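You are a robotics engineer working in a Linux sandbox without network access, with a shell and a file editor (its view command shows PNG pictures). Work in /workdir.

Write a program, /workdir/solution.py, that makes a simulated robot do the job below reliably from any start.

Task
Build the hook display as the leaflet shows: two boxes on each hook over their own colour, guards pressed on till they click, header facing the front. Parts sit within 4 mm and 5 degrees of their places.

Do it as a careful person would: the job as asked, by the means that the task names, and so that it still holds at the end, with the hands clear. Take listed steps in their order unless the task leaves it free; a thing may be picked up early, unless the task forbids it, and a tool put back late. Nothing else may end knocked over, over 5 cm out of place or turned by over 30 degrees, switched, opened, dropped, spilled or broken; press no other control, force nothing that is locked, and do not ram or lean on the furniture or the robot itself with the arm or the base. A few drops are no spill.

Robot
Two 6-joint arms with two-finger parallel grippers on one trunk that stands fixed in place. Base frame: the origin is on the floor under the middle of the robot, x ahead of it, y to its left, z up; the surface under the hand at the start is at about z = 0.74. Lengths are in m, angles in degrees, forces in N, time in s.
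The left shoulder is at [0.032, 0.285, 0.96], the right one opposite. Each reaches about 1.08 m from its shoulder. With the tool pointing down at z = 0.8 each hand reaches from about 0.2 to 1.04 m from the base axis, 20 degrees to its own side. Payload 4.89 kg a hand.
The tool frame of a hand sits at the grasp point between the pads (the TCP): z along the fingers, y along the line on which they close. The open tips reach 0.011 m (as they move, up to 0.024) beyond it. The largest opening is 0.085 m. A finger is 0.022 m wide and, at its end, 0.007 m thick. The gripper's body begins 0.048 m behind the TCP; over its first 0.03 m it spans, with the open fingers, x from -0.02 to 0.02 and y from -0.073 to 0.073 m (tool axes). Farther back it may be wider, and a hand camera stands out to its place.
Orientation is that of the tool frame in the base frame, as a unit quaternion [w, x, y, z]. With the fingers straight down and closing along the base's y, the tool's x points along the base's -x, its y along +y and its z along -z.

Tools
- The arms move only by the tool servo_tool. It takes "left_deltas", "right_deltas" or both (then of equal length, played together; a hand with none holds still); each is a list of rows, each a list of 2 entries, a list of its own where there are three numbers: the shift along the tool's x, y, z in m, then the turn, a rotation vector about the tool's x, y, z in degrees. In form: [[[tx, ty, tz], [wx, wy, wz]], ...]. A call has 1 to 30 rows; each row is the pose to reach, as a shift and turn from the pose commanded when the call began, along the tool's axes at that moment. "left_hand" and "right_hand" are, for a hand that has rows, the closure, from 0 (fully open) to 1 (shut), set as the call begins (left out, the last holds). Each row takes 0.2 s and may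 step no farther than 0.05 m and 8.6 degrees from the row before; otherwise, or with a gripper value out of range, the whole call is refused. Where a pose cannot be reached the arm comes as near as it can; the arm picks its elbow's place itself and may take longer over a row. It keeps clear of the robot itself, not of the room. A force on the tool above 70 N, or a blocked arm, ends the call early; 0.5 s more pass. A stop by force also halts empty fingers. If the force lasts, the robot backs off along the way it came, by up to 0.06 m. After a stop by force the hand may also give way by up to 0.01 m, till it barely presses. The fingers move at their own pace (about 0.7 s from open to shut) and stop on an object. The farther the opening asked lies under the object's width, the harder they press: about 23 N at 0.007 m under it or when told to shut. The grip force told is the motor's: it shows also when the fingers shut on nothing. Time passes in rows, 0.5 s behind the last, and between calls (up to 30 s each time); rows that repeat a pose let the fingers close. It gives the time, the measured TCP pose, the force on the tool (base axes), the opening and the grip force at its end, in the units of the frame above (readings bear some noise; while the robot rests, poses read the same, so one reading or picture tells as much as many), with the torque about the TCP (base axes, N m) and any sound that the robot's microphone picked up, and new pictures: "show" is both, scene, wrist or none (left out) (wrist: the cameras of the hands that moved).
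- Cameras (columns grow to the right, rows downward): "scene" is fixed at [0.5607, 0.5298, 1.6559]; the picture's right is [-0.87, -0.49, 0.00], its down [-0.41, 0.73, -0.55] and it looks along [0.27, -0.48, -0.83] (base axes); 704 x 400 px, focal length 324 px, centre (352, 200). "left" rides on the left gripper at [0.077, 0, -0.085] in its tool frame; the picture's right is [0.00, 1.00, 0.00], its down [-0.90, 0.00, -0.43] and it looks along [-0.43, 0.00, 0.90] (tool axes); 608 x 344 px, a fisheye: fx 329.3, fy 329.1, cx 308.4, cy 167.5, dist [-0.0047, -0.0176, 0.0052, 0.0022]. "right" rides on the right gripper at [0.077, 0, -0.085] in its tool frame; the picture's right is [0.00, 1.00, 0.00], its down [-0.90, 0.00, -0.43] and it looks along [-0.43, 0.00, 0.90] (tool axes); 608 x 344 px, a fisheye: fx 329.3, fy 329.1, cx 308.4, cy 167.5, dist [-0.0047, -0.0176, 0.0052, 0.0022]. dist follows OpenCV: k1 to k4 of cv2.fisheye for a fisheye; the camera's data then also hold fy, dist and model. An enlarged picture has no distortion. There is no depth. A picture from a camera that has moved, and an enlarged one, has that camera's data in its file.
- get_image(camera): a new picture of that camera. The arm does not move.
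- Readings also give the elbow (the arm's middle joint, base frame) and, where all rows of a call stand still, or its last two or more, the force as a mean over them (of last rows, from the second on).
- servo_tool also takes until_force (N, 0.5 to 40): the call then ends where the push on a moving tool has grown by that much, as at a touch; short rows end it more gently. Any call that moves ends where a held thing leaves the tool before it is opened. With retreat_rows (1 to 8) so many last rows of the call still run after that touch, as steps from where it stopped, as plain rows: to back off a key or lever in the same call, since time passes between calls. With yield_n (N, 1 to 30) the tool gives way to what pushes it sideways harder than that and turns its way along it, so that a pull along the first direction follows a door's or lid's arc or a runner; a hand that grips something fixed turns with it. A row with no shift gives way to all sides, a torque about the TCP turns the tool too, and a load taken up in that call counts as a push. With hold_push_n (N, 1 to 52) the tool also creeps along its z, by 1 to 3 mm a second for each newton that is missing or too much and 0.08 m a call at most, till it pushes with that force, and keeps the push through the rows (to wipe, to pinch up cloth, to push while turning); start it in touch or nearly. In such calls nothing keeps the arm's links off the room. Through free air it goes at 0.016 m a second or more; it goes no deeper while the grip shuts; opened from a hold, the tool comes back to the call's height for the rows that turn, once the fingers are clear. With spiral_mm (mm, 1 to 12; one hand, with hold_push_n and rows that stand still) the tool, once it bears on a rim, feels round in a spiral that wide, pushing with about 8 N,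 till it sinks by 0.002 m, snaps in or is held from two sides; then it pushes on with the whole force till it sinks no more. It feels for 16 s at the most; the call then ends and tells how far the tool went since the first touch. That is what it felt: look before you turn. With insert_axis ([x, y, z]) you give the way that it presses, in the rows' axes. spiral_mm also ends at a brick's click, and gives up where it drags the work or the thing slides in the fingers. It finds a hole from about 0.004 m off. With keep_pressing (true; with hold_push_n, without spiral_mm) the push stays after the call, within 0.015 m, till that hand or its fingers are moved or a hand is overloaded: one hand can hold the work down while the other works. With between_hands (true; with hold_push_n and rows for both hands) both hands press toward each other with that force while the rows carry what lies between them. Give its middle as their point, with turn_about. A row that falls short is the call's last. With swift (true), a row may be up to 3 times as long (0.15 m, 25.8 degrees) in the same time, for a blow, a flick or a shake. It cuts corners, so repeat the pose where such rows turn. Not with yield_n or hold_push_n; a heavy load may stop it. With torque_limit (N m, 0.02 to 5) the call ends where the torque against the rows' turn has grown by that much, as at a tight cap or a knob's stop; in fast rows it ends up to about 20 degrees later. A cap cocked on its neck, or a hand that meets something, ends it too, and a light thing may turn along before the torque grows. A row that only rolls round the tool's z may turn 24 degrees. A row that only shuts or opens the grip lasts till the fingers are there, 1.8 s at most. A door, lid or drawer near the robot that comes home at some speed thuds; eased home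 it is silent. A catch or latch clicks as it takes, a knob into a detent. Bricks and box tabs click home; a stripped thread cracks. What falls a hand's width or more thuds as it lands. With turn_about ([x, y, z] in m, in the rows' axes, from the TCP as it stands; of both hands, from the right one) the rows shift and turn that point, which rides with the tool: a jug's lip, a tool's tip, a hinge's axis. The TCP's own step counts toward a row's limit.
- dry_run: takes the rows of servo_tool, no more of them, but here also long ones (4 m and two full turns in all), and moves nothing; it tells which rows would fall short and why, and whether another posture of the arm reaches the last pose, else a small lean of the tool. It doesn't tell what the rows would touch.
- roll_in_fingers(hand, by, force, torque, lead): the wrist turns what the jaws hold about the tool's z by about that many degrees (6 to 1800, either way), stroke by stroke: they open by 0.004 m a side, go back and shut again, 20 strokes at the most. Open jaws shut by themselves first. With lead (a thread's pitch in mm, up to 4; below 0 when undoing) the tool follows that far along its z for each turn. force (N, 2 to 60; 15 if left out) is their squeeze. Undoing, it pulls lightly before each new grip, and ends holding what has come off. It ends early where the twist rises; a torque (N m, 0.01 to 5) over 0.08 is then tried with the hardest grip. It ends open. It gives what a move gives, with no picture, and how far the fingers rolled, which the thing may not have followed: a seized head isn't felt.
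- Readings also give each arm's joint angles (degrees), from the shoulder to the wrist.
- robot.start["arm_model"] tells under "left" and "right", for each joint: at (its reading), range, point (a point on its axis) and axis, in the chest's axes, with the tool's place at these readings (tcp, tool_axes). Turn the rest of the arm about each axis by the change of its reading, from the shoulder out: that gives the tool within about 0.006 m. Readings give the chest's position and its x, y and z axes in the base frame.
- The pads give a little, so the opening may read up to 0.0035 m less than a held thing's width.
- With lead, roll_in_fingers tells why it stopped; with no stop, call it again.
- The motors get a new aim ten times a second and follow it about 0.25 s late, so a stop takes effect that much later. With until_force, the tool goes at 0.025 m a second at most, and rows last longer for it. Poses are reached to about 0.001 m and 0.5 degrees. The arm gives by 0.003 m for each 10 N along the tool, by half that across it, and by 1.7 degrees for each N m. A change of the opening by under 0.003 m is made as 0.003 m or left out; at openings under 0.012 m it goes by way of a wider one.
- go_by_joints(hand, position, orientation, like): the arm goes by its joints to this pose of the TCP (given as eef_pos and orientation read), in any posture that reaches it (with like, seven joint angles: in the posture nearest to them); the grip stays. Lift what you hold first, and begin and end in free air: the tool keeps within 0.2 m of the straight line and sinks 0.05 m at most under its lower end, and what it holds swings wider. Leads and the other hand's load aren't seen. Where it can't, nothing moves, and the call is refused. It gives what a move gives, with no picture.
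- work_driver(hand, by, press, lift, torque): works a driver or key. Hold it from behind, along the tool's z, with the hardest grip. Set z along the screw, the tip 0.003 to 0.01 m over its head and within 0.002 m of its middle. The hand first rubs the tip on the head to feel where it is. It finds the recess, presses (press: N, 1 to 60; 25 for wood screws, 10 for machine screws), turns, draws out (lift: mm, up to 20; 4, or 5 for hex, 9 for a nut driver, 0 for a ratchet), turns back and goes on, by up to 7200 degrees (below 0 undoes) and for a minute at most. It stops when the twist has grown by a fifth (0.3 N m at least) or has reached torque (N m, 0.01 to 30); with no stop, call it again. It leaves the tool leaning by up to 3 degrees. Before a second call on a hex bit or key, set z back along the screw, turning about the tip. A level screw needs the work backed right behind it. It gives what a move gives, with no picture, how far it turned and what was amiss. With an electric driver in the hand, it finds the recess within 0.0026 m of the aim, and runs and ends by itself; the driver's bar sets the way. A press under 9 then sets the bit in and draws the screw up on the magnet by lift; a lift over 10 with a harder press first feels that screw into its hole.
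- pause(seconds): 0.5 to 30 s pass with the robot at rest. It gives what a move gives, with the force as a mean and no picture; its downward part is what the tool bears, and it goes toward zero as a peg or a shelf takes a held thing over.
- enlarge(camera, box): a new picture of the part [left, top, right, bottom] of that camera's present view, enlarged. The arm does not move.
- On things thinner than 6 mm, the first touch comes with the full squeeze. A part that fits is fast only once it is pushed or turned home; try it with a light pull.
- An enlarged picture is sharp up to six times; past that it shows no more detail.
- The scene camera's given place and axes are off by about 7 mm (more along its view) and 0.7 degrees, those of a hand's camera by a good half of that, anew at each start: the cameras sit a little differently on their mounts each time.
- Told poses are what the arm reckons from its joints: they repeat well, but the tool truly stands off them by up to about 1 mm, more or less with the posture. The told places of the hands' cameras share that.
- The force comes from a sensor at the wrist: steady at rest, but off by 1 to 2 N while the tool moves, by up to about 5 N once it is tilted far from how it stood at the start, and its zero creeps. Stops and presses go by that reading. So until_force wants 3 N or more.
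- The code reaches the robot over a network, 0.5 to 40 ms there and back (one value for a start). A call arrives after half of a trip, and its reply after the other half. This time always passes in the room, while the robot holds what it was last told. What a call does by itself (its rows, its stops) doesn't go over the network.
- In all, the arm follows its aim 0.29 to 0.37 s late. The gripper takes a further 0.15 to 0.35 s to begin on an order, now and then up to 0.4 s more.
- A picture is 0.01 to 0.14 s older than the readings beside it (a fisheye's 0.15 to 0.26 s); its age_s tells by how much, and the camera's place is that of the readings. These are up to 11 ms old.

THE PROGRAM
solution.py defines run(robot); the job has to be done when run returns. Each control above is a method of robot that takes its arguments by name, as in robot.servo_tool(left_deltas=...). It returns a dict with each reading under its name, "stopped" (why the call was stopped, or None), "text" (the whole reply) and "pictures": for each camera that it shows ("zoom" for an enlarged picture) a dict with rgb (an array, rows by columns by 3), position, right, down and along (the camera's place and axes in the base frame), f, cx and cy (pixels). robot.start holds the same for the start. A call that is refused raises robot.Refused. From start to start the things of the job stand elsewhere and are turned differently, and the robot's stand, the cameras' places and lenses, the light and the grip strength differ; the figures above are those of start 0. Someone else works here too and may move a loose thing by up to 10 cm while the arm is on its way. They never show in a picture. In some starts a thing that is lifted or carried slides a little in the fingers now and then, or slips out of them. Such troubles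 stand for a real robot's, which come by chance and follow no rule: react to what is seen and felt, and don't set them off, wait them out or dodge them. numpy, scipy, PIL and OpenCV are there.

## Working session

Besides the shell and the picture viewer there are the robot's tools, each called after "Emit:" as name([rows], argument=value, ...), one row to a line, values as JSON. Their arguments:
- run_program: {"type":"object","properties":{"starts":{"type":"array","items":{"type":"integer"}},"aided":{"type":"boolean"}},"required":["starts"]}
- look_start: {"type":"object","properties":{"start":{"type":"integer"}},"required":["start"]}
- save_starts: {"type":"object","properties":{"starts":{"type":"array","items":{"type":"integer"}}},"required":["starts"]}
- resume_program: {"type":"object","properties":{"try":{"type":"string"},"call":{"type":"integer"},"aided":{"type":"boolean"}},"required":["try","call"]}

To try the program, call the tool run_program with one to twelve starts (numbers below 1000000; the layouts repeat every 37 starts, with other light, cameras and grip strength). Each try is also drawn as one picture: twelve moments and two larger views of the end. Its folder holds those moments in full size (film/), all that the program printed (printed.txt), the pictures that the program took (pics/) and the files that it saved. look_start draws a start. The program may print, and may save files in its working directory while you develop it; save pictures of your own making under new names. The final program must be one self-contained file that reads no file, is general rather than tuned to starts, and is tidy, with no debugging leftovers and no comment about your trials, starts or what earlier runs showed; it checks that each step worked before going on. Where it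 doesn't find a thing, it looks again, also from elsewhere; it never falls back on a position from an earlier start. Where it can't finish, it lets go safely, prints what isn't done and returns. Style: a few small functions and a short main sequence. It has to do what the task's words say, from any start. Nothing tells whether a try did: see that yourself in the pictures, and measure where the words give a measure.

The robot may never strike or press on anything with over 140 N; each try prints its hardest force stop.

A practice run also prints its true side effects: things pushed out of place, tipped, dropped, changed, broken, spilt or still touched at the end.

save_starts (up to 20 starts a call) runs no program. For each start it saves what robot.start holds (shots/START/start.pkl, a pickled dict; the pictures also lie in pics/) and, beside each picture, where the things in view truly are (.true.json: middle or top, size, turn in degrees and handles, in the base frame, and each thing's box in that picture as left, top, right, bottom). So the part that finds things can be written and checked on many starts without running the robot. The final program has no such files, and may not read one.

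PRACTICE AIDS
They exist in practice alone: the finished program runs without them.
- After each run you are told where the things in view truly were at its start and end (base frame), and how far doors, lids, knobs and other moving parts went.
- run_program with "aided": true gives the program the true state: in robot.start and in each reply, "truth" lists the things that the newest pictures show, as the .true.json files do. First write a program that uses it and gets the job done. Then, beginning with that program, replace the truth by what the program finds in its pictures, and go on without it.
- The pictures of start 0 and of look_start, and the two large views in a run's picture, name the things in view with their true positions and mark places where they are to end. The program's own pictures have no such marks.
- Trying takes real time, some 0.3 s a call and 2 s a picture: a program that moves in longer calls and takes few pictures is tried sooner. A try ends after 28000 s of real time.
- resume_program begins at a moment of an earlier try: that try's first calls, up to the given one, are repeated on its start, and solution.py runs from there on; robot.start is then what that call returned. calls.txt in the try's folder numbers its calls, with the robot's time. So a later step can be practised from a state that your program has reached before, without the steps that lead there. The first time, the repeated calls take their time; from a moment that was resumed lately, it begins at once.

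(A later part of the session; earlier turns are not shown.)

View /workdir/v/m.png

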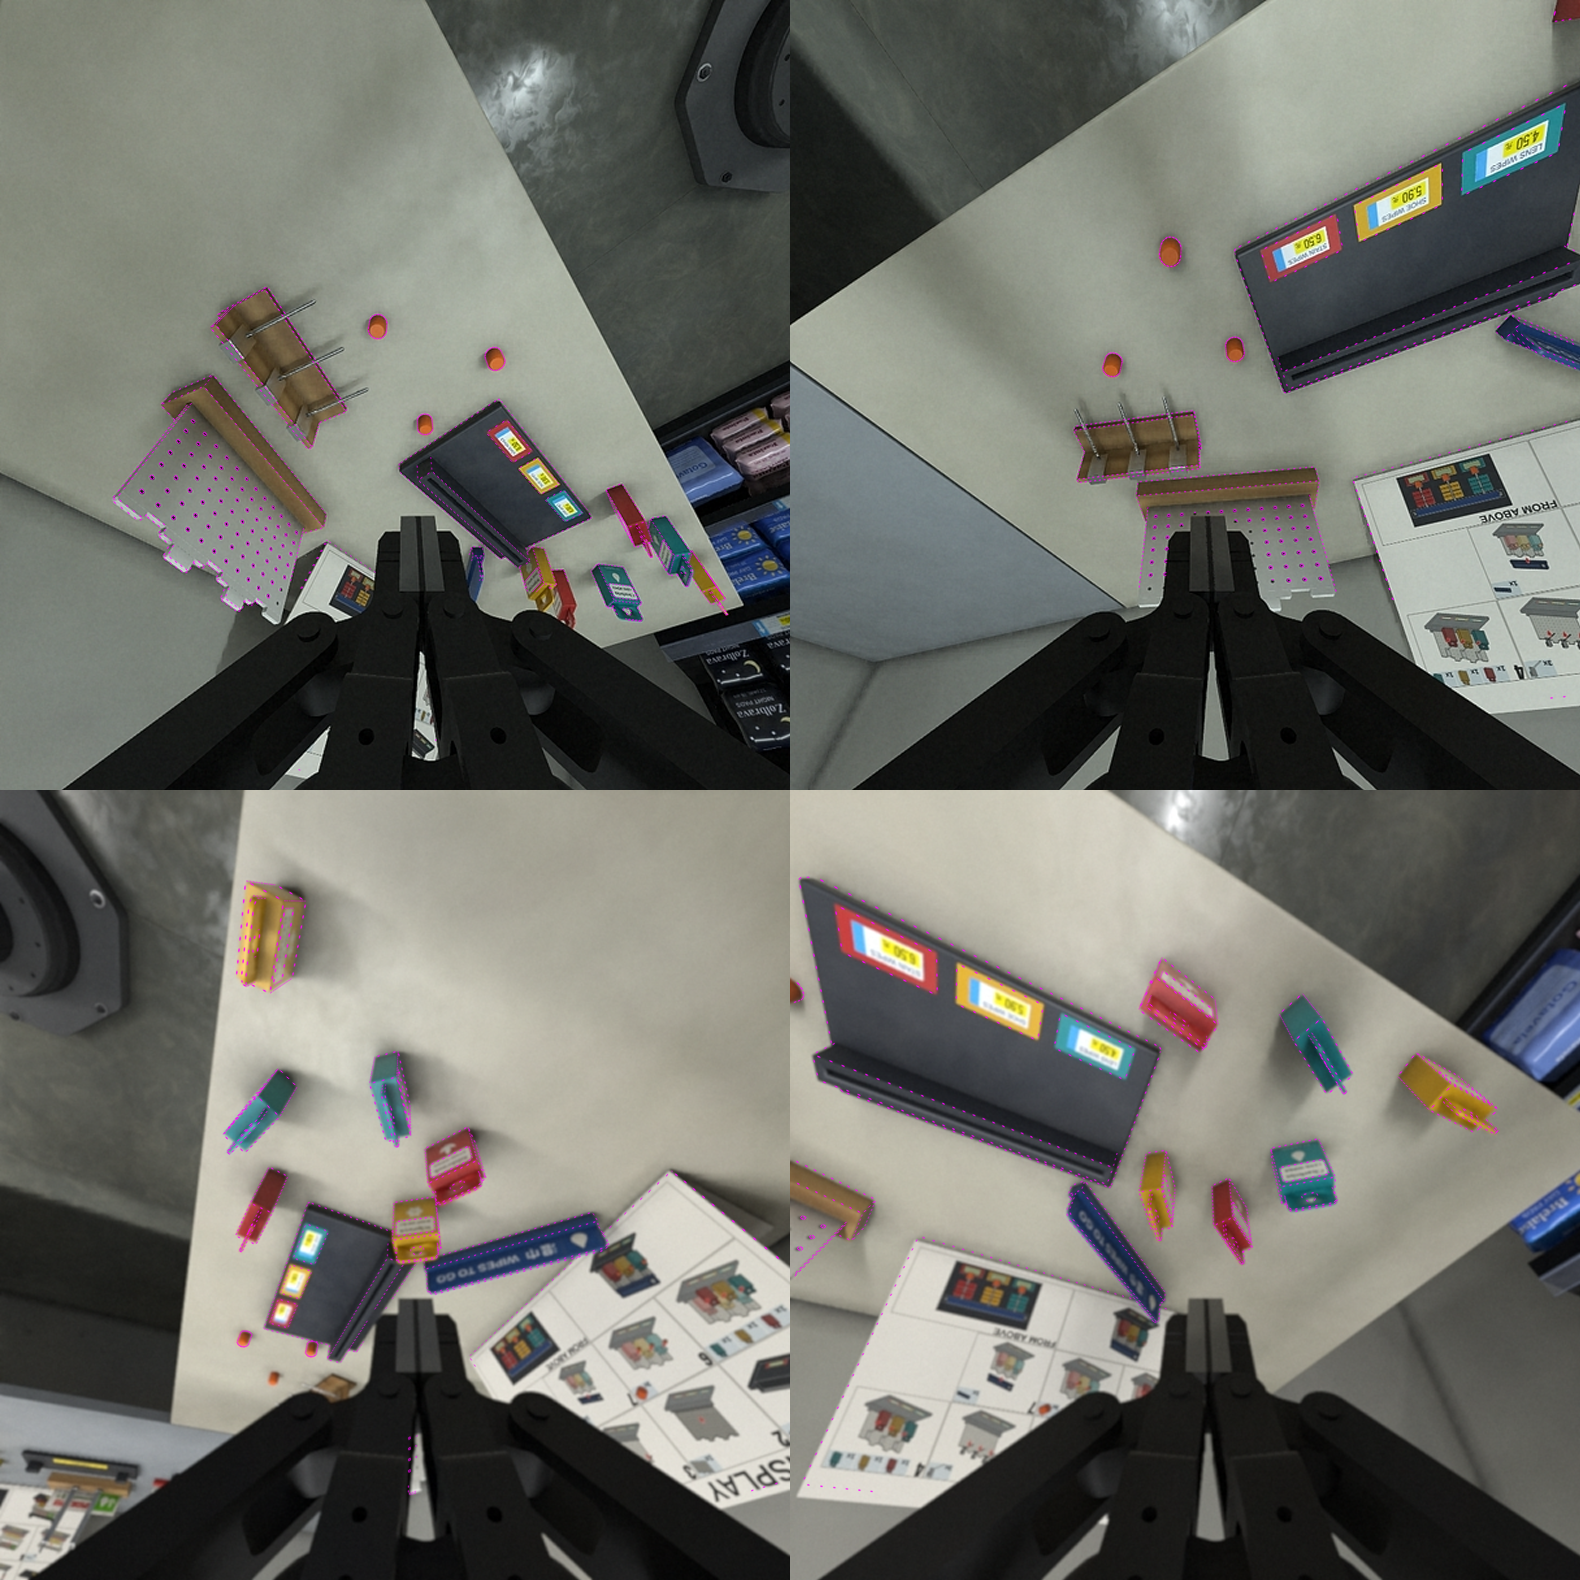

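```bash
cd /workdir && wc -l src/*.py dev.py exp.py && cat src/a_geometry.py src/b_arm.py
```

```text
  113 src/a_geometry.py
  193 src/b_arm.py
  123 src/c_parts.py
  263 src/d_vision.py
   59 dev.py
   36 exp.py
  787 total
"""Builds the hook display: panel, hooks, boxes, guards and header, in the leaflet's order.

Poses are 4x4 matrices in metres. A cuboid is the 4x4 matrix that maps the cube [-1, 1]^3 onto it.
Each part's own frame has x pointing to the back of the finished display, y to the left and z up.
"""
import functools
import itertools

import cv2
import numpy as np
from scipy.optimize import least_squares
from scipy.spatial import ConvexHull
from scipy.spatial.transform import Rotation

X, Y, Z = np.eye(3)
MM = 0.001
TABLE = 0.74
norm, inv = np.linalg.norm, np.linalg.inv


class Trouble(Exception):
    """A step did not work."""


# ---------------------------------------------------------------- geometry

def pose(position=(0, 0, 0), rotvec=(0, 0, 0)):
    """One pose, or a stack of poses if the arguments are stacks."""
    position, rotvec = np.broadcast_arrays(np.asarray(position, float), np.asarray(rotvec, float))
    T = np.tile(np.eye(4), position.shape[:-1] + (1, 1))
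    T[..., :3, :3] = Rotation.from_rotvec(rotvec.copy()).as_matrix()
    T[..., :3, 3] = position
    return T


def shift(x=0, y=0, z=0):
    """A translation given in millimetres."""
    T = np.eye(4)
    T[:3, 3] = x * MM, y * MM, z * MM
    return T


def turn(axis, degrees):
    return pose(rotvec=np.multiply.outer(np.radians(degrees), axis))


def rotvec_of(T):
    return Rotation.from_matrix(T[..., :3, :3]).as_rotvec()


def apply(T, points):
    return points @ T[..., :3, :3].swapaxes(-1, -2) + (T[..., None, :3, 3] if T.ndim > 2 else T[:3, 3])


def unit(v):
    return v / (norm(v, axis=-1, keepdims=True) + 1e-12)


def apart(A, B):
    """Distance in metres and angle in degrees between two poses."""
    return norm(A[:3, 3] - B[:3, 3]), np.degrees(norm(rotvec_of(inv(A) @ B)))


def between(A, B, share):
    """Poses on the straight way from A to B."""
    share = np.asarray(share, float)[..., None]
    T = A @ pose(rotvec=share * rotvec_of(inv(A) @ B))
    T[..., :3, 3] = A[:3, 3] + share * (B[:3, 3] - A[:3, 3])
    return T


def block(x0, x1, y0, y1, z0, z1):
    """A cuboid given by its limits in millimetres."""
    half = np.abs([x1 - x0, y1 - y0, z1 - z0]) * MM / 2
    return shift((x0 + x1) / 2, (y0 + y1) / 2, (z0 + z1) / 2) @ np.diag([*half, 1])


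def bar(p, q, across, half_across, half_thick, overhang=0.0):
    """A cuboid that runs from p to q."""
    along = unit(q - p)
    third = along[[1, 2, 0]] * across[[2, 0, 1]] - along[[2, 0, 1]] * across[[1, 2, 0]]
    T = np.eye(4)
    T[:3] = np.array([along * (norm(q - p) / 2 + overhang), across * half_across, third * half_thick, (p + q) / 2]).T
    return T


def corners(cuboids):
    return apply(np.reshape(cuboids, (-1, 4, 4)), np.array(list(itertools.product((-1.0, 1.0), repeat=3)))).reshape(-1, 3)


def clearance(a, b, enough=0.03):
    """The least gap between two stacks of cuboids, by separating axes; negative where they overlap."""
    offset = b[None, :, :3, 3] - a[:, None, :3, 3]
    extent = np.abs(a[:, None, :3, :3]).sum(-1) + np.abs(b[:, :3, :3]).sum(-1)
    i, j = np.nonzero((np.abs(offset) - extent).max(-1) < enough)
    if not len(i):
        return enough
    A, B = a[i, :3, :3], b[j, :3, :3]
    u, v = unit(A.swapaxes(1, 2)), unit(B.swapaxes(1, 2))
    axes = np.concatenate([u, v, np.cross(u[:, :, None], v[:, None]).reshape(-1, 9, 3)], 1)
    axes = np.where(norm(axes, axis=-1, keepdims=True) < 1e-4, u[:, :1], unit(axes))
    gaps = np.abs(axes @ offset[i, j, :, None])[..., 0] - np.abs(axes @ A).sum(-1) - np.abs(axes @ B).sum(-1)
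    return min(enough, gaps.max(1).min())


def behind(eye, points, cuboids):
    """For each cuboid and each point, whether the cuboid hides the point from the eye."""
    local = inv(cuboids)
    start = apply(local, eye[None])
    ray = apply(local, points) - start + 1e-12
    near, far = (-np.sign(ray) - start) / ray, (np.sign(ray) - start) / ray
    inside = np.minimum(far.min(-1), 1) - np.maximum(near.max(-1), 0)
    return inside * norm(points - eye, axis=1) > 1.2 * MM

# ---------------------------------------------------------------- the arms

UPPER_ARM, FOREARM, WRIST_ASIDE, WRIST_LINK, HAND_LENGTH = 0.425, 0.392, 0.134, 0.1, 0.242
WIDEST = 0.085
POINT_DOWN = np.diag([-1.0, 1.0, -1.0, 1.0])
CAMERA = shift(77, 0, -85)
MIRROR = np.diag([1.0, -1.0, 1.0, 1.0])
HAND_BODY = np.array([block(-17, 17, -21, 21, -75, -51), block(-22, 22, -44, 44, -105, -72),
                      block(-39, 39, -39, 39, -165, -100), block(-60, -35, -19, 19, -132, -86),
                      shift(84, 0, -103) @ turn(Y, -25.5) @ block(-19, 19, -20, 20, -19, 19),
                      block(38, 75, -8, 8, -136, -108), block(-46, 46, -46, 46, -305, -165)])


def fingertip(gap):
    """How far the fingers reach beyond the TCP at this opening."""
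    return np.interp(gap / MM, [0, 26, 50, 60, 66, 85], [24, 23.8, 20.9, 18.8, 17.2, 11]) * MM


@functools.lru_cache(64)
def hand_cuboids(gap):
    half, tip = gap / MM / 2, fingertip(gap) / MM
    root, knuckle = np.array([0, half + 7, tip - 44]) * MM, np.array([0, half + 30, tip - 50]) * MM
    finger = np.array([block(-11, 11, half, half + 7.5, tip - 38, tip - 2), block(-8, 8, half, half + 7.5, tip - 4, tip),
                       block(-9, 9, half + 7, half + 13.5, tip - 45, tip - 6),
                       bar(root, knuckle, X, 0.015, 0.007), bar(root, np.array([0, 0.013, -0.082]), X, 0.02, 0.006),
                       bar(knuckle, np.array([0, 0.058 + 0.1 * gap, -0.067 - 0.3 * gap]), X, 0.017, 0.008, 0.007)])
    return np.concatenate([finger, MIRROR @ finger, HAND_BODY])


class Arm:
    """One arm: its kinematics, its shape and its moves."""

    def __init__(self, robot, name):
        self.robot, self.name = robot, name
        self.side = 1 if name == 'left' else -1
        self.base = np.array([0.06, 0.42 * self.side, 0.96])
        self.home = pose([0.5, 0.4 * self.side, 1.1]) @ POINT_DOWN
        self.mount_error = np.zeros(6)
        self.read(robot.start)
        self.aim = self.tool

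    def joints(self, T):
        """Azimuth, shoulder, elbow, hand pitch, hand yaw and roll for a tool pose; None if out of reach."""
        wrist = T[:3, 3] - HAND_LENGTH * T[:3, 2] - self.base
        radius = np.hypot(wrist[0], wrist[1])
        if radius < 0.25:
            return None
        azimuth = np.arctan2(wrist[1], wrist[0]) + self.side * np.arcsin(WRIST_ASIDE / radius)
        c, s = np.cos(azimuth), np.sin(azimuth)
        x, _, z = (np.array([[c, s, 0], [-s, c, 0], [0, 0, 1]]) @ T[:3, :3]).T
        pitch, yaw = np.arctan2(-z[0], -z[2]), np.arccos(np.clip(-self.side * z[1], -1, 1))
        out = c * wrist[0] + s * wrist[1] - WRIST_LINK * np.cos(pitch)
        up = wrist[2] + WRIST_LINK * np.sin(pitch)
        bend = (out ** 2 + up ** 2 - UPPER_ARM ** 2 - FOREARM ** 2) / (2 * UPPER_ARM * FOREARM)
        if not -0.85 < bend < 0.96:
            return None
        elbow = np.arccos(bend)
        shoulder = np.arctan2(out, up) - np.arctan2(FOREARM * np.sin(elbow), UPPER_ARM + FOREARM * bend)
        link = np.array([np.cos(pitch), 0, -np.sin(pitch)])
        roll = np.arctan2(self.side * link @ np.cross(x, z), -link @ x)
        within = np.degrees([shoulder + elbow - pitch, yaw, roll, pitch])
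        if np.any(within < [-20, 17, -170, -110]) or np.any(within > [250, 160, 170, 110]):
            return None
        return np.array([azimuth, shoulder, elbow, pitch, yaw, roll])

    def skeleton(self, q):
        """The arm's sideways axis and its joints' places, from the elbow to the wrist."""
        azimuth, shoulder, elbow, pitch = q[:4]
        out = np.array([np.cos(azimuth), np.sin(azimuth), 0])
        inward = self.side * np.array([out[1], -out[0], 0])
        a = self.base + UPPER_ARM * (np.sin(shoulder) * out + np.cos(shoulder) * Z)
        b = a + FOREARM * (np.sin(shoulder + elbow) * out + np.cos(shoulder + elbow) * Z)
        c = b + WRIST_ASIDE * inward
        return inward, a, b, c, c + WRIST_LINK * (np.cos(pitch) * out - np.sin(pitch) * Z)

    def tool_at(self, q):
        azimuth, _, _, pitch, yaw, roll = np.degrees(q)
        T = turn(Z, azimuth) @ turn(Y, pitch) @ turn(X, self.side * (yaw - 90)) @ POINT_DOWN @ turn(Z, -self.side * roll)
        T[:3, 3] = self.skeleton(q)[-1] + HAND_LENGTH * T[:3, 2]
        return T

    def links(self, q):
        """Upper arm, forearm and the two wrist housings as cuboids."""
        inward, a, b, c, d = self.skeleton(q)
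        return np.array([bar(self.base + 0.138 * inward, a + 0.138 * inward, inward, 0.07, 0.06, 0.06),
                         bar(a, b, inward, 0.062, 0.05, 0.048),
                         bar(b, c, unit(d - c), 0.048, 0.048), bar(c, d, inward, 0.048, 0.048, 0.05)])

    def body(self):
        """The arm and its hand as they stand now."""
        hand = self.tool @ hand_cuboids(self.gap)
        q = self.joints(self.tool)
        return hand if q is None else np.concatenate([hand, self.links(q)])

    def read(self, reply):
        rotation = Rotation.from_quat(np.roll(reply[self.name + '_orientation'], -1))
        self.tool = pose(reply[self.name + '_eef_pos'], rotation.as_rotvec())
        self.force = np.array(reply[self.name + '_ft_force'], float)
        self.gap = float(reply[self.name + '_finger_gap'])
        self.heard = reply['text'].partition('heard:')[2]

    def servo(self, poses, gap=None, **options):
        """Goes through up to 30 poses; returns why it was stopped, or None."""
        steps = inv(self.aim) @ np.array(poses)
        options[self.name + '_deltas'] = np.stack([steps[:, :3, 3], np.degrees(rotvec_of(steps))], 1).tolist()
        if gap is not None:
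            options[self.name + '_hand'] = float(np.clip(1 - gap / WIDEST, 0, 1))
        force_before = self.force
        reply = self.robot.servo_tool(**options)
        self.read(reply)
        distance, angle = apart(poses[-1], self.tool)
        if reply['stopped'] or distance > 0.02 or angle > 5:
            self.aim = self.tool
            return reply['stopped'] or 'fell short'
        touching = norm(self.force - force_before) > 3 or norm(self.force) > 7
        self.aim = poses[-1] if touching else between(poses[-1], self.tool, 0.5)
        return None

    def follow(self, waypoints, step=0.04, gap=None, **options):
        """Goes along straight lines through the waypoints, at most one step a row, and settles."""
        rows, last = [], self.aim
        for T in waypoints:
            distance, angle = apart(last, T)
            count = max(1, int(np.ceil(max(distance / step, angle / 7.5))))
            rows += list(between(last, T, np.arange(1, count + 1) / count))
            last = T
        rows.append(last)
        for first in range(0, len(rows), 30):
            stopped = self.servo(rows[first:first + 30], gap, **options)
            if stopped:
                return stopped
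        return None

    def set_gap(self, gap):
        return self.servo([self.aim], gap)

    def room(self, T, gap, obstacles, load=None):
        """The clearance that the arm, its hand and its load have at a tool pose; negative where it cannot be."""
        q = self.joints(T)
        if q is None:
            return -1.0
        hand, links = T @ hand_cuboids(gap), self.links(q)
        carried = hand[:-1] if load is None else np.concatenate([hand[:-1], T @ load])
        return min(clearance(carried, obstacles), clearance(np.concatenate([hand[-1:], links]), obstacles) - 0.008,
                   clearance(carried, links[:2]))

    def room_along(self, waypoints, gap, obstacles, load=None):
        """The least clearance on the straight lines through the waypoints."""
        least = self.room(waypoints[0], gap, obstacles, load)
        for A, B in zip(waypoints, waypoints[1:]):
            count = int(apart(A, B)[0] / 0.012) + 1
            for T in between(A, B, np.arange(1, count + 1) / count):
                if least < 0:
                    return least
                least = min(least, self.room(T, gap, obstacles, load))
        return least

    def swing(self, A, B, straight):
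        """Poses from A to B that turn the hand by its joints, with the TCP on a straight line if asked."""
        qa, qb = self.joints(A), self.joints(B)
        if qa is None or qb is None:
            return None
        count = int(max(apart(A, B)[0] / 0.03, norm(np.degrees(qb - qa)[[0, 3, 4, 5]]) / 6.5)) + 1
        share = np.arange(1, count + 1) / count
        poses = np.array([self.tool_at(qa + s * (qb - qa)) for s in share])
        if straight:
            poses[:, :3, 3] = between(A, B, share)[:, :3, 3]
        return list(poses)

    def route(self, start, goal, gap, obstacles, load=None):
        """The lowest free way from start to goal as a list of poses, or None."""
        ends = [(T[:3, 3], self.room(T, gap, obstacles, load)) for T in (start, goal)]

        def free(T):
            wanted = min(0.016, *(room + 0.25 * norm(T[:3, 3] - p) for p, room in ends)) - 0.002
            return self.room(T, gap, obstacles, load) >= max(wanted, -0.01)

        def raised(T, height, back):
            return pose(max(0, height - T[2, 3]) * Z + back * unit((self.base - T[:3, 3]) * [1, 1, 0])) @ T

        top = max(start[2, 3], goal[2, 3])
        heights = [0.0, top, top + 0.03, top + 0.06, top + 0.1, top + 0.15, top + 0.22]
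        for (back_a, back_b), height, straight in itertools.product(
                ((0, 0), (0.07, 0), (0, 0.07), (0.07, 0.07), (0.16, 0.16)), heights, (True, False)):
            A, B = raised(start, height, back_a), raised(goal, height, back_b)
            legs = self.swing(start, A, True), self.swing(A, B, straight), self.swing(B, goal, True)
            if None not in legs:
                poses = legs[0] + [A] + legs[1] + [B] + legs[2]
                steady = all(map(free, poses[::4])) and all(map(free, poses))
                if steady and np.abs(np.diff([self.joints(T) for T in poses], axis=0)).max() < 0.45:
                    return poses
        return None
```

```bash
cd /workdir && cat src/c_parts.py src/d_vision.py
```

```text
# ---------------------------------------------------------------- the parts

def slab(*limits, bevel=0):
    """The corners of a cuboid given in millimetres, with its edges bevelled if asked."""
    insets = bevel * np.kron(1 - np.eye(3), [1, -1]) if bevel else np.zeros((1, 6))
    return corners([block(*(limits + inset)) for inset in insets])


def lathe(*rings):
    """A round solid about z from (height, radius) rings in millimetres."""
    angles = np.radians(np.arange(10, 360, 20))
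    return np.array([(r * np.cos(a), r * np.sin(a), z) for z, r in rings for a in angles]) * MM


def rectangle(width, height):
    return np.array([(-width, -height, 0), (width, -height, 0), (width, height, 0), (-width, height, 0)]) * MM / 2


class Kind:
    """The shape of a part: convex solids for collisions, and points along its edges for finding it in pictures.

    marks are printed or cut outlines, each a pose whose z is the face's normal and a polygon in that pose.
    downs are the directions that can point down when it lies on the table; twins is its symmetry about z.
    """

    def __init__(self, name, colour, solids, marks=(), spacing=6, downs=(-Z,), twins=1):
        self.name, self.colour, self.spacing = name, colour, spacing * MM
        self.twins = turn(Z, np.arange(twins) * 360 / twins)
        self.cuboids = np.array([block(*np.stack([s.min(0), s.max(0)], 1).ravel() / MM) for s in solids])
        self.hull = ConvexHull(np.concatenate(solids))
        self.centre = (self.hull.min_bound + self.hull.max_bound) / 2
        self.postures = [self.standing(down) for down in downs]
        edges = [edge + (part,) for part, solid in enumerate(solids) for edge in self.edges_of(solid)]
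        for T, polygon in marks:
            outline = apply(T, polygon)
            edges += [(a, b, T[:3, 2], T[:3, 2], True, -1) for a, b in zip(outline, np.roll(outline, 1, 0))]
        samples = [(a + (b - a) * (k + 0.5) / count, unit(b - a), (m, n), sharp, part) for a, b, m, n, sharp, part in edges
                   for count in [max(1, int(norm(b - a) / self.spacing))] for k in range(count)]
        samples = [s for s in samples if not self.covered(s[0], s[2], s[4])]
        order = np.random.default_rng(0).permutation(len(samples))
        self.points, self.tangents, self.normals, self.sharp, self.part = (np.array(c)[order] for c in zip(*samples))

    @staticmethod
    def edges_of(solid):
        hull = ConvexHull(solid)
        for i, (face, neighbours) in enumerate(zip(hull.simplices, hull.neighbors)):
            for k, j in enumerate(neighbours):
                m, n = hull.equations[[i, j], :3]
                if i < j and m @ n < 0.999:
                    yield (*solid[np.delete(face, k)], m, n, m @ n < 0.6)

    def covered(self, point, normals, part):
        """Whether another solid of this part joins on at an edge point."""
        probes = point + 0.3 * MM * np.array([normals[0] - normals[1] / 2, normals[1] - normals[0] / 2])
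        inside = np.abs(apply(inv(self.cuboids), probes)).max(-1).min(-1) < 1
        return part >= 0 and np.delete(inside, part).any()

    def showing(self, eye, samples):
        """Which edge samples are outlines or creases for an eye, or a stack of eyes, in the part's frame."""
        normals = self.normals[samples]
        first, second = (eye @ n.T > (n * self.points[samples]).sum(-1) for n in (normals[:, 0], normals[:, 1]))
        return (first != second) | (first & second & self.sharp[samples])

    def standing(self, down):
        """The pose in which the part lies on the plane z = 0 with about this direction pointing down."""
        face = self.hull.equations[np.argmax(self.hull.equations[:, :3] @ down)]
        axis = np.cross(face[:3], -Z)
        T = pose(rotvec=unit(axis if norm(axis) > 1e-6 else Y) * np.arccos(np.clip(-face[2], -1, 1)))
        T[:3, 3] = -apply(T, self.centre) * [1, 1, 0] - face[3] * Z
        return T


def on_faces(half_thickness, y, z):
    """Poses for marks on a part's front and back face; their x is the part's y or -y, their y is up."""
    return [turn(Z, a) @ shift(half_thickness, y, z) @ turn(Z, 90) @ turn(X, 90) for a in (0, 180)]


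def box_kind(colour):
    hole = np.array([(-7, 0, 0), (7, 0, 0), (7, 7, 0), (0, 13.5, 0), (-7, 7, 0)]) * MM
    tab = np.concatenate([slab(-1.25, 1.25, -22, 22, 70, 90), slab(-1.25, 1.25, -18, 18, 70, 94)])
    return Kind(colour + ' box', colour, [slab(-11, 11, -25, 25, 0, 70), tab],
                [(T, rectangle(42.5, 25.5)) for T in on_faces(11, 0, 51.2)] + [(T, hole) for T in on_faces(1.25, 0, 75)],
                downs=(-Z, X, Y), twins=2)


HOOK_PLACES = (76, 0, -76)
LABELS = [shift(-58.2, y, 16.7) for y in HOOK_PLACES]
ROD_TIP = np.array([-84.5, 0, -31]) * MM
BOXES = {colour: box_kind(colour) for colour in ('teal', 'yellow', 'red')}
FOOT = Kind('foot', 'dark', [slab(-78, 78, -128, 128, 0, 16, bevel=1.6), slab(29, 51, -122, 122, 16, 46)],
            [(T, rectangle(28.4, 62.5)) for T in LABELS], spacing=8)
PANEL = Kind('panel', 'any', [slab(-3, 3, -114, 114, 0, 157)]
             + [slab(-3, 3, s * a, s * b, 157, 165) for s in (1, -1) for a, b in ((10.7, 65.3), (86.7, 114))]
             + [slab(-3, 3, s * 25, s * 51, 165, 179) for s in (1, -1)],
             [(T, rectangle(3.6, 3.6)) for column in range(12) for row in range(7)
              for T in on_faces(3, 18.43 * (column - 5.5), 145.4 - 18 * row)], downs=(X,), twins=2)
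HOOK = Kind('hook', 'any', [slab(-6.5, -3.5, -10, 10, -39, -3), slab(-6.5, 6.5, -10, 10, -3, 0), slab(3.5, 6.5, -10, 10, -22, -3),
                            apply(shift(z=-31) @ turn(Y, -90), lathe((6.5, 2.5), (82, 2.5), (84.5, 1)))],
            spacing=4, downs=(-Z, Y, -Y, Z - 0.3 * X, X))
GUARD = Kind('guard', 'orange', [lathe((0, 9), (17.5, 9), (20, 7))],
             [(turn(X, 180), lathe((0, 4.2))[::2])], spacing=4, downs=(-Z, X, Z), twins=24)
HEADER = Kind('header', 'blue', [slab(-9, 9, -110, 110, 0, 18),
                                 np.concatenate([slab(-2, 2, -110, 110, 18, 50), slab(-2, 2, -104, 104, 18, 56)])],
              spacing=8, downs=(-Z, X + 0.2 * Z), twins=2)
HOLDER = Kind('panel holder', 'wood', [slab(-30, 30, -125, 125, 0, 26)], spacing=8, twins=2)
REST = Kind('hook rest', 'wood', [slab(-29, 29, -75, 75, 0, 8), slab(8, 14, -75, 75, 8, 56)])
LEAFLET = Kind('leaflet', 'any', [slab(0, 3, -210, 210, 0, 297)], spacing=12)
LEAFLET.postures = [turn(Y, 30) @ shift(y=0)]


class Thing:
    """A part and where it is believed to be."""

    def __init__(self, kind, place):
        self.kind, self.pose = kind, place

    def cuboids(self):
        return self.pose @ self.kind.cuboids

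    def centre(self):
        return apply(self.pose, self.kind.centre)


# ---------------------------------------------------------------- seeing

#            hue (degrees), saturation, brightness
COLOURS = {'red': ((-18, 11), (0.38, 1), (0.1, 1)), 'orange': ((15, 30), (0.58, 1), (0.2, 1)),
           'wood': ((26, 41), (0.3, 0.66), (0.15, 1)), 'yellow': ((38, 56), (0.5, 1), (0.15, 1)),
           'teal': ((170, 199), (0.33, 1), (0.1, 1)), 'blue': ((208, 228), (0.46, 1), (0.08, 1)),
           'dark': ((-30, 330), (0, 0.5), (0, 0.48)), 'any': ((-30, 330), (0, 1), (0, 1))}
DIRECTIONS = 12


def sample(image, pixels):
    """Interpolated values of an image at an (n, m, 2) array of pixel positions."""
    return cv2.remap(image, pixels.astype(np.float32), None, cv2.INTER_LINEAR)


class View:
    """A picture from a hand's camera, with its edges and colours."""

    def __init__(self, picture, arm, robot_body):
        self.arm = arm
        self.robot_body = robot_body[norm(robot_body[:, :3, 3] - picture['position'], axis=1) > 0.045]
        self.f, self.middle = picture['f'], np.array([picture['cx'], picture['cy']]) - 0.5
        self.told = np.eye(4)
        self.told[:3] = np.array([picture[key] for key in ('right', 'down', 'along', 'position')]).T
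        rgb = cv2.GaussianBlur(np.asarray(picture['rgb'], np.float32) / 255, (0, 0), 0.9)
        self.size = np.array(rgb.shape[1::-1])
        self.hsv = cv2.cvtColor(rgb, cv2.COLOR_RGB2HSV)
        self.hsv[..., 0] = (self.hsv[..., 0] + 30) % 360 - 30
        self.lab = cv2.cvtColor(rgb, cv2.COLOR_RGB2LAB)
        dx, dy = (cv2.Sobel(self.lab, cv2.CV_32F, *order, scale=1 / 8) for order in ((1, 0), (0, 1)))
        xx, xy, yy = (dx * dx).sum(2), (dx * dy).sum(2), (dy * dy).sum(2)
        angle = np.arctan2(2 * xy, xx - yy) / 2
        strength = np.sqrt((xx + yy + np.hypot(xx - yy, 2 * xy)) / 2)
        self.noise = max(0.2, float(np.percentile(strength, 40)))
        slopes = [(100 * strength * f(angle)).astype(np.int16) for f in (np.cos, np.sin)]
        self.edges = cv2.Canny(*slopes, 250 * self.noise, 450 * self.noise, L2gradient=True) > 0
        self.edge_direction = (angle / np.pi + 0.5) * DIRECTIONS
        self.distances = {}

    def camera(self, mount_error=None):
        error = self.arm.mount_error if mount_error is None else mount_error
        return self.told @ pose(error[:3], error[3:])

    def project(self, points, mount_error=None):
        """Pixel positions of points, and the size of a pixel at each of them."""
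        local = apply(inv(self.camera(mount_error)), points)
        scale = np.maximum(local[..., 2], 0.01) / self.f
        return local[..., :2] / scale[..., None] + self.middle, scale

    def sees(self, points, cuboids):
        """Which points are in the picture and hidden neither by the robot nor by the cuboids."""
        pixels, _ = self.project(points)
        seen = np.all((pixels > 3) & (pixels < self.size - 4), axis=1)
        seen[seen] = ~behind(self.camera()[:3, 3], points[seen], np.concatenate([self.robot_body, cuboids])).any(0)
        return seen

    def mask(self, colour):
        return cv2.inRange(self.hsv, *np.array(COLOURS[colour], float).T).astype(np.float32) / 255

    def edge_distances(self, colour):
        """For each direction, every pixel's distance to the nearest such edge beside that colour."""
        if colour not in self.distances:
            near = cv2.dilate(cv2.medianBlur(self.mask(colour), 3), np.ones((5, 5))) > 0
            maps = []
            for k in range(DIRECTIONS):
                aligned = np.abs((self.edge_direction - k + DIRECTIONS / 2) % DIRECTIONS - DIRECTIONS / 2) < 1.2
                maps.append(cv2.distanceTransform((~(self.edges & near & aligned)).astype(np.uint8), cv2.DIST_L2, 3))
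            self.distances[colour] = np.minimum(maps, 255).astype(np.uint8)
        return self.distances[colour]


def visible_samples(kind, place, view, others):
    """The edge samples of a part that this view shows."""
    eye = apply(inv(place), view.camera()[:3, 3])
    samples = np.flatnonzero(kind.showing(eye, slice(None)))
    own = behind(eye, kind.points[samples], kind.cuboids) & (np.arange(len(kind.cuboids))[:, None] != kind.part[samples])
    samples = samples[~own.any(0)]
    return samples[view.sees(apply(place, kind.points[samples]), others)]


def likeness(kind, places, sights, width):
    """For each candidate pose, the share of the part's edges that the pictures show, to within width."""
    hits, total = np.zeros(len(places)), np.zeros(len(places))
    for view, samples in sights:
        local = (inv(view.camera()) @ places).astype(np.float32)
        points = apply(local, kind.points[samples].astype(np.float32))
        tangents = kind.tangents[samples].astype(np.float32) @ local[:, :3, :3].swapaxes(1, 2)
        depth = np.maximum(points[..., 2], 0.01)
        x, y = points[..., 0] / depth, points[..., 1] / depth
        angle = np.arctan2(tangents[..., 1] - y * tangents[..., 2], tangents[..., 0] - x * tangents[..., 2])
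        u, v = (np.rint(c * view.f + m).astype(int) for c, m in zip((x, y), view.middle))
        shown = kind.showing(inv(local)[:, :3, 3], samples) & (u >= 0) & (u < view.size[0]) & (v >= 0) & (v < view.size[1])
        direction = np.rint(angle * (DIRECTIONS / np.pi)).astype(int) % DIRECTIONS
        distance = view.edge_distances(kind.colour)[direction, v * shown, u * shown]
        hits += (shown * np.maximum(0, 1 - (distance / (width * view.f / depth + 1.5)) ** 2)).sum(1)
        total += shown.sum(1)
    return hits / (total + 3)


def nudged(kind, place, steps, axes):
    """The pose after small shifts and turns about the part's centre, along the given axes."""
    frame = axes.copy()
    frame[:3, 3] = apply(place, kind.centre)
    return frame @ pose(steps[..., :3], steps[..., 3:]) @ inv(frame) @ place


def freedom(x=0.0, y=0.0, z=0.0, about_x=0.0, about_y=0.0, about_z=0.0):
    """How far a pose may be off, in millimetres and degrees."""
    return np.concatenate([np.array([x, y, z]) * MM, np.radians([about_x, about_y, about_z])]) + 1e-6


def search(kind, place, views, others, spread, axes=np.eye(4), tries=300):
    """The pose near this one that fits the pictures best, by a shrinking random search."""
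    rng = np.random.default_rng(1)
    mean, covariance = np.zeros(6), np.diag(spread ** 2)
    for width in np.geomspace(max(1.5 * MM, 0.7 * spread[:3].max()), 0.8 * MM, 4):
        now = nudged(kind, place, mean, axes)
        sights = [(view, visible_samples(kind, now, view, others)[:110]) for view in views]
        for _ in range(2):
            steps = np.vstack([mean, rng.multivariate_normal(mean, covariance, tries)])
            scores = likeness(kind, nudged(kind, place, steps, axes), sights, width) - 0.004 * ((steps / spread) ** 2).sum(1)
            best = steps[np.argsort(-scores)[:tries // 15]]
            mean, covariance = best[:3].mean(0), 0.25 * covariance + 0.9 * np.cov(best.T)
    return nudged(kind, place, mean, axes)


def matches(kind, place, view, others, reach):
    """Pairs the part's visible edge samples with the nearest strong edges across them in the picture."""
    samples = visible_samples(kind, place, view, others)
    if len(samples) < 3:
        return None
    points = kind.points[samples]
    pixels, scale = view.project(apply(place, points))
    along = unit(view.project(apply(place, points + MM * kind.tangents[samples]))[0] - pixels)
    across = along[:, ::-1] * [1, -1]
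    offsets = np.linspace(-1, 1, 25) * (reach / scale[:, None] + 2)
    line = pixels[:, None] + offsets[..., None] * across[:, None]
    slope = norm(sum(sample(view.lab, line + (0.7 * across + t * along)[:, None])
                     - sample(view.lab, line - (0.7 * across - t * along)[:, None]) for t in (-1, 0, 1)), axis=-1) / 4.2
    peaks = (slope[:, 1:-1] > slope[:, :-2]) & (slope[:, 1:-1] >= slope[:, 2:]) & (slope[:, 1:-1] > 2.5 * view.noise)
    rank = peaks * np.sqrt(slope[:, 1:-1]) * np.exp(-1.2 * np.linspace(-1, 1, 25)[1:-1] ** 2)
    rows = np.flatnonzero(peaks.any(1))
    best = rank[rows].argmax(1) + 1
    left, top, right = (slope[rows, best + k] for k in (-1, 0, 1))
    offset = offsets[rows, best] + (offsets[rows, 1] - offsets[rows, 0]) * (right - left) / (2 * (2 * top - left - right))
    weight = across[rows] / np.hypot(0.6, 0.25 * MM / scale[rows, None])
    return view, points[rows], pixels[rows] + offset[:, None] * across[rows], weight


def misfit(pairs, place, mount_error=None):
    """Robust residuals of matched edge samples."""
    view, points, pixels, weight = pairs
    error = ((view.project(apply(place, points), mount_error)[0] - pixels) * weight).sum(1)
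    return 0.5 * np.sign(error) * np.sqrt(np.log1p(error ** 2))


def refine(kind, place, views, others, spread, axes=np.eye(4)):
    """Fits a nearly right pose to the edges with sub-pixel precision."""
    step = np.zeros(6)
    for reach in (1.6 * MM, 0.9 * MM):
        now = nudged(kind, place, step * spread, axes)
        found = [pairs for view in views if (pairs := matches(kind, now, view, others, reach))]
        step = least_squares(lambda s: np.concatenate(
            [s] + [misfit(pairs, nudged(kind, place, s * spread, axes)) for pairs in found]), step, max_nfev=12).x
    return nudged(kind, place, step * spread, axes)


def quality(kind, place, views, others):
    """The share of the part's visible edges that are found just where they should be."""
    sights = [(view, visible_samples(kind, place, view, others)) for view in views]
    return likeness(kind, place[None], sights, 0.8 * MM)[0]


def fit(kind, place, views, others, spread, axes=np.eye(4)):
    """The best pose near this one and its quality."""
    place = refine(kind, search(kind, place, views, others, spread, axes), views, others, spread, axes)
    return place, quality(kind, place, views, others)


def calibrate(arms, foot, views, others):
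    """Fits the foot's pose and how each hand's camera sits on its mount to pictures of the foot."""
    spread = np.concatenate([freedom(30, 30, about_z=10)] + [freedom(4, 4, 6, 0.4, 0.4, 0.4)] * len(arms))
    start, found = foot.pose, []

    def unpack(values):
        steps = (values * spread).reshape(-1, 6)
        return nudged(FOOT, start, steps[0], np.eye(4)), dict(zip(arms, steps[1:]))

    def residuals(values):
        place, errors = unpack(values)
        return np.concatenate([values] + [misfit(pairs, place, errors[pairs[0].arm]) for pairs in found])

    for view in views:
        seen, score = fit(FOOT, start, [view], others, freedom(7, 7, 6, 0.5, 0.5, 1))
        if score > 0.4:
            found.append(matches(FOOT, seen, view, others, MM))
    values = least_squares(residuals, np.concatenate([np.zeros(6)] + [arm.mount_error for arm in arms]) / spread).x
    foot.pose, errors = unpack(values)
    for arm in arms:
        arm.mount_error = errors[arm]
    return len(found)


ON_TABLE = freedom(5, 5, about_z=7)
ASKEW = freedom(5, 5, 5, 9, 9, 9)


def coloured(kind, spots, views, others):
    """The spots that show the part's colour in most of the views that see them."""
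    hits = np.array([sample(cv2.dilate(cv2.medianBlur(view.mask(kind.colour), 3), np.ones((9, 9))),
                            view.project(spots)[0][None])[0] > 0.5 for view in views])
    chosen = np.flatnonzero(hits.any(0))
    seen = np.array([view.sees(spots[chosen], others) for view in views])
    return chosen[(hits[:, chosen] & seen).sum(0) > 0.6 * seen.sum(0) + 0.3]


def guesses(kind, spots, views, others, postures, yaws):
    """Poses on the spots that roughly fit the pictures, the best first and no two alike."""
    found = []
    for posture in postures:
        chosen = spots[coloured(kind, spots + apply(posture, kind.centre), views, others)]
        upright = abs(posture[2, 2]) > 0.99
        turns = turn(Z, [yaw for yaw in yaws if not upright or yaw < 360 / len(kind.twins)]) @ posture
        for cell in np.unique(chosen[:, :2] // 0.08, axis=0):
            near = chosen[np.all(chosen[:, :2] // 0.08 == cell, axis=1)]
            centres = near + apply(posture, kind.centre)
            sights = [(view, np.arange(min(150, len(kind.points)))) for view in views
                      if view.sees(centres, others).mean() > 0.4]
            places = (pose(near)[:, None] @ turns).reshape(-1, 4, 4)
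            scores = likeness(kind, places, sights, 5 * MM) * len(sights) / (len(sights) + 0.2)
            found += [(scores[i], places[i]) for i in np.argsort(-scores)[:40]]
    best = []
    for score, place in sorted(found, key=lambda item: -item[0]):
        if len(best) < 12 and not any(alike(kind, place, other, 0.02, 25) for other in best):
            best.append(place)
    return best


def alike(kind, A, B, distance, angle):
    """Whether two poses of a part are within a distance and an angle of each other, allowing for its symmetry."""
    if norm(apply(A, kind.centre) - apply(B, kind.centre)) > distance:
        return False
    return np.degrees(norm(rotvec_of(inv(A) @ B @ kind.twins), axis=1).min()) < angle + 180 / 24 * (len(kind.twins) > 2)


def find(kind, spots, views, others, count=1, postures=None, yaws=range(0, 360, 12), least=0.5):
    """Up to count parts of a kind that lie on the spots, as (pose, quality), the surest first."""
    rough = guesses(kind, spots, views, others, postures or kind.postures, yaws)
    fitted = [fit(kind, place, views, others, ON_TABLE) for place in rough[:3 + 3 * count]]
    found = []
    for place, score in sorted(fitted, key=lambda item: -item[1]):
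        if len(found) < count and score > least and clearance(place @ kind.cuboids, others) > -5 * MM:
            found.append((place, score))
            others = np.concatenate([others, place @ kind.cuboids])
    return found


def spots_in(frame, x0, x1, y0, y1, step=6):
    """A grid of points on the table, with limits in millimetres from a frame."""
    x, y = np.meshgrid(np.arange(x0, x1, step), np.arange(y0, y1, step))
    return apply(frame, np.stack([x.ravel(), y.ravel(), np.zeros(x.size)], 1) * MM)
```

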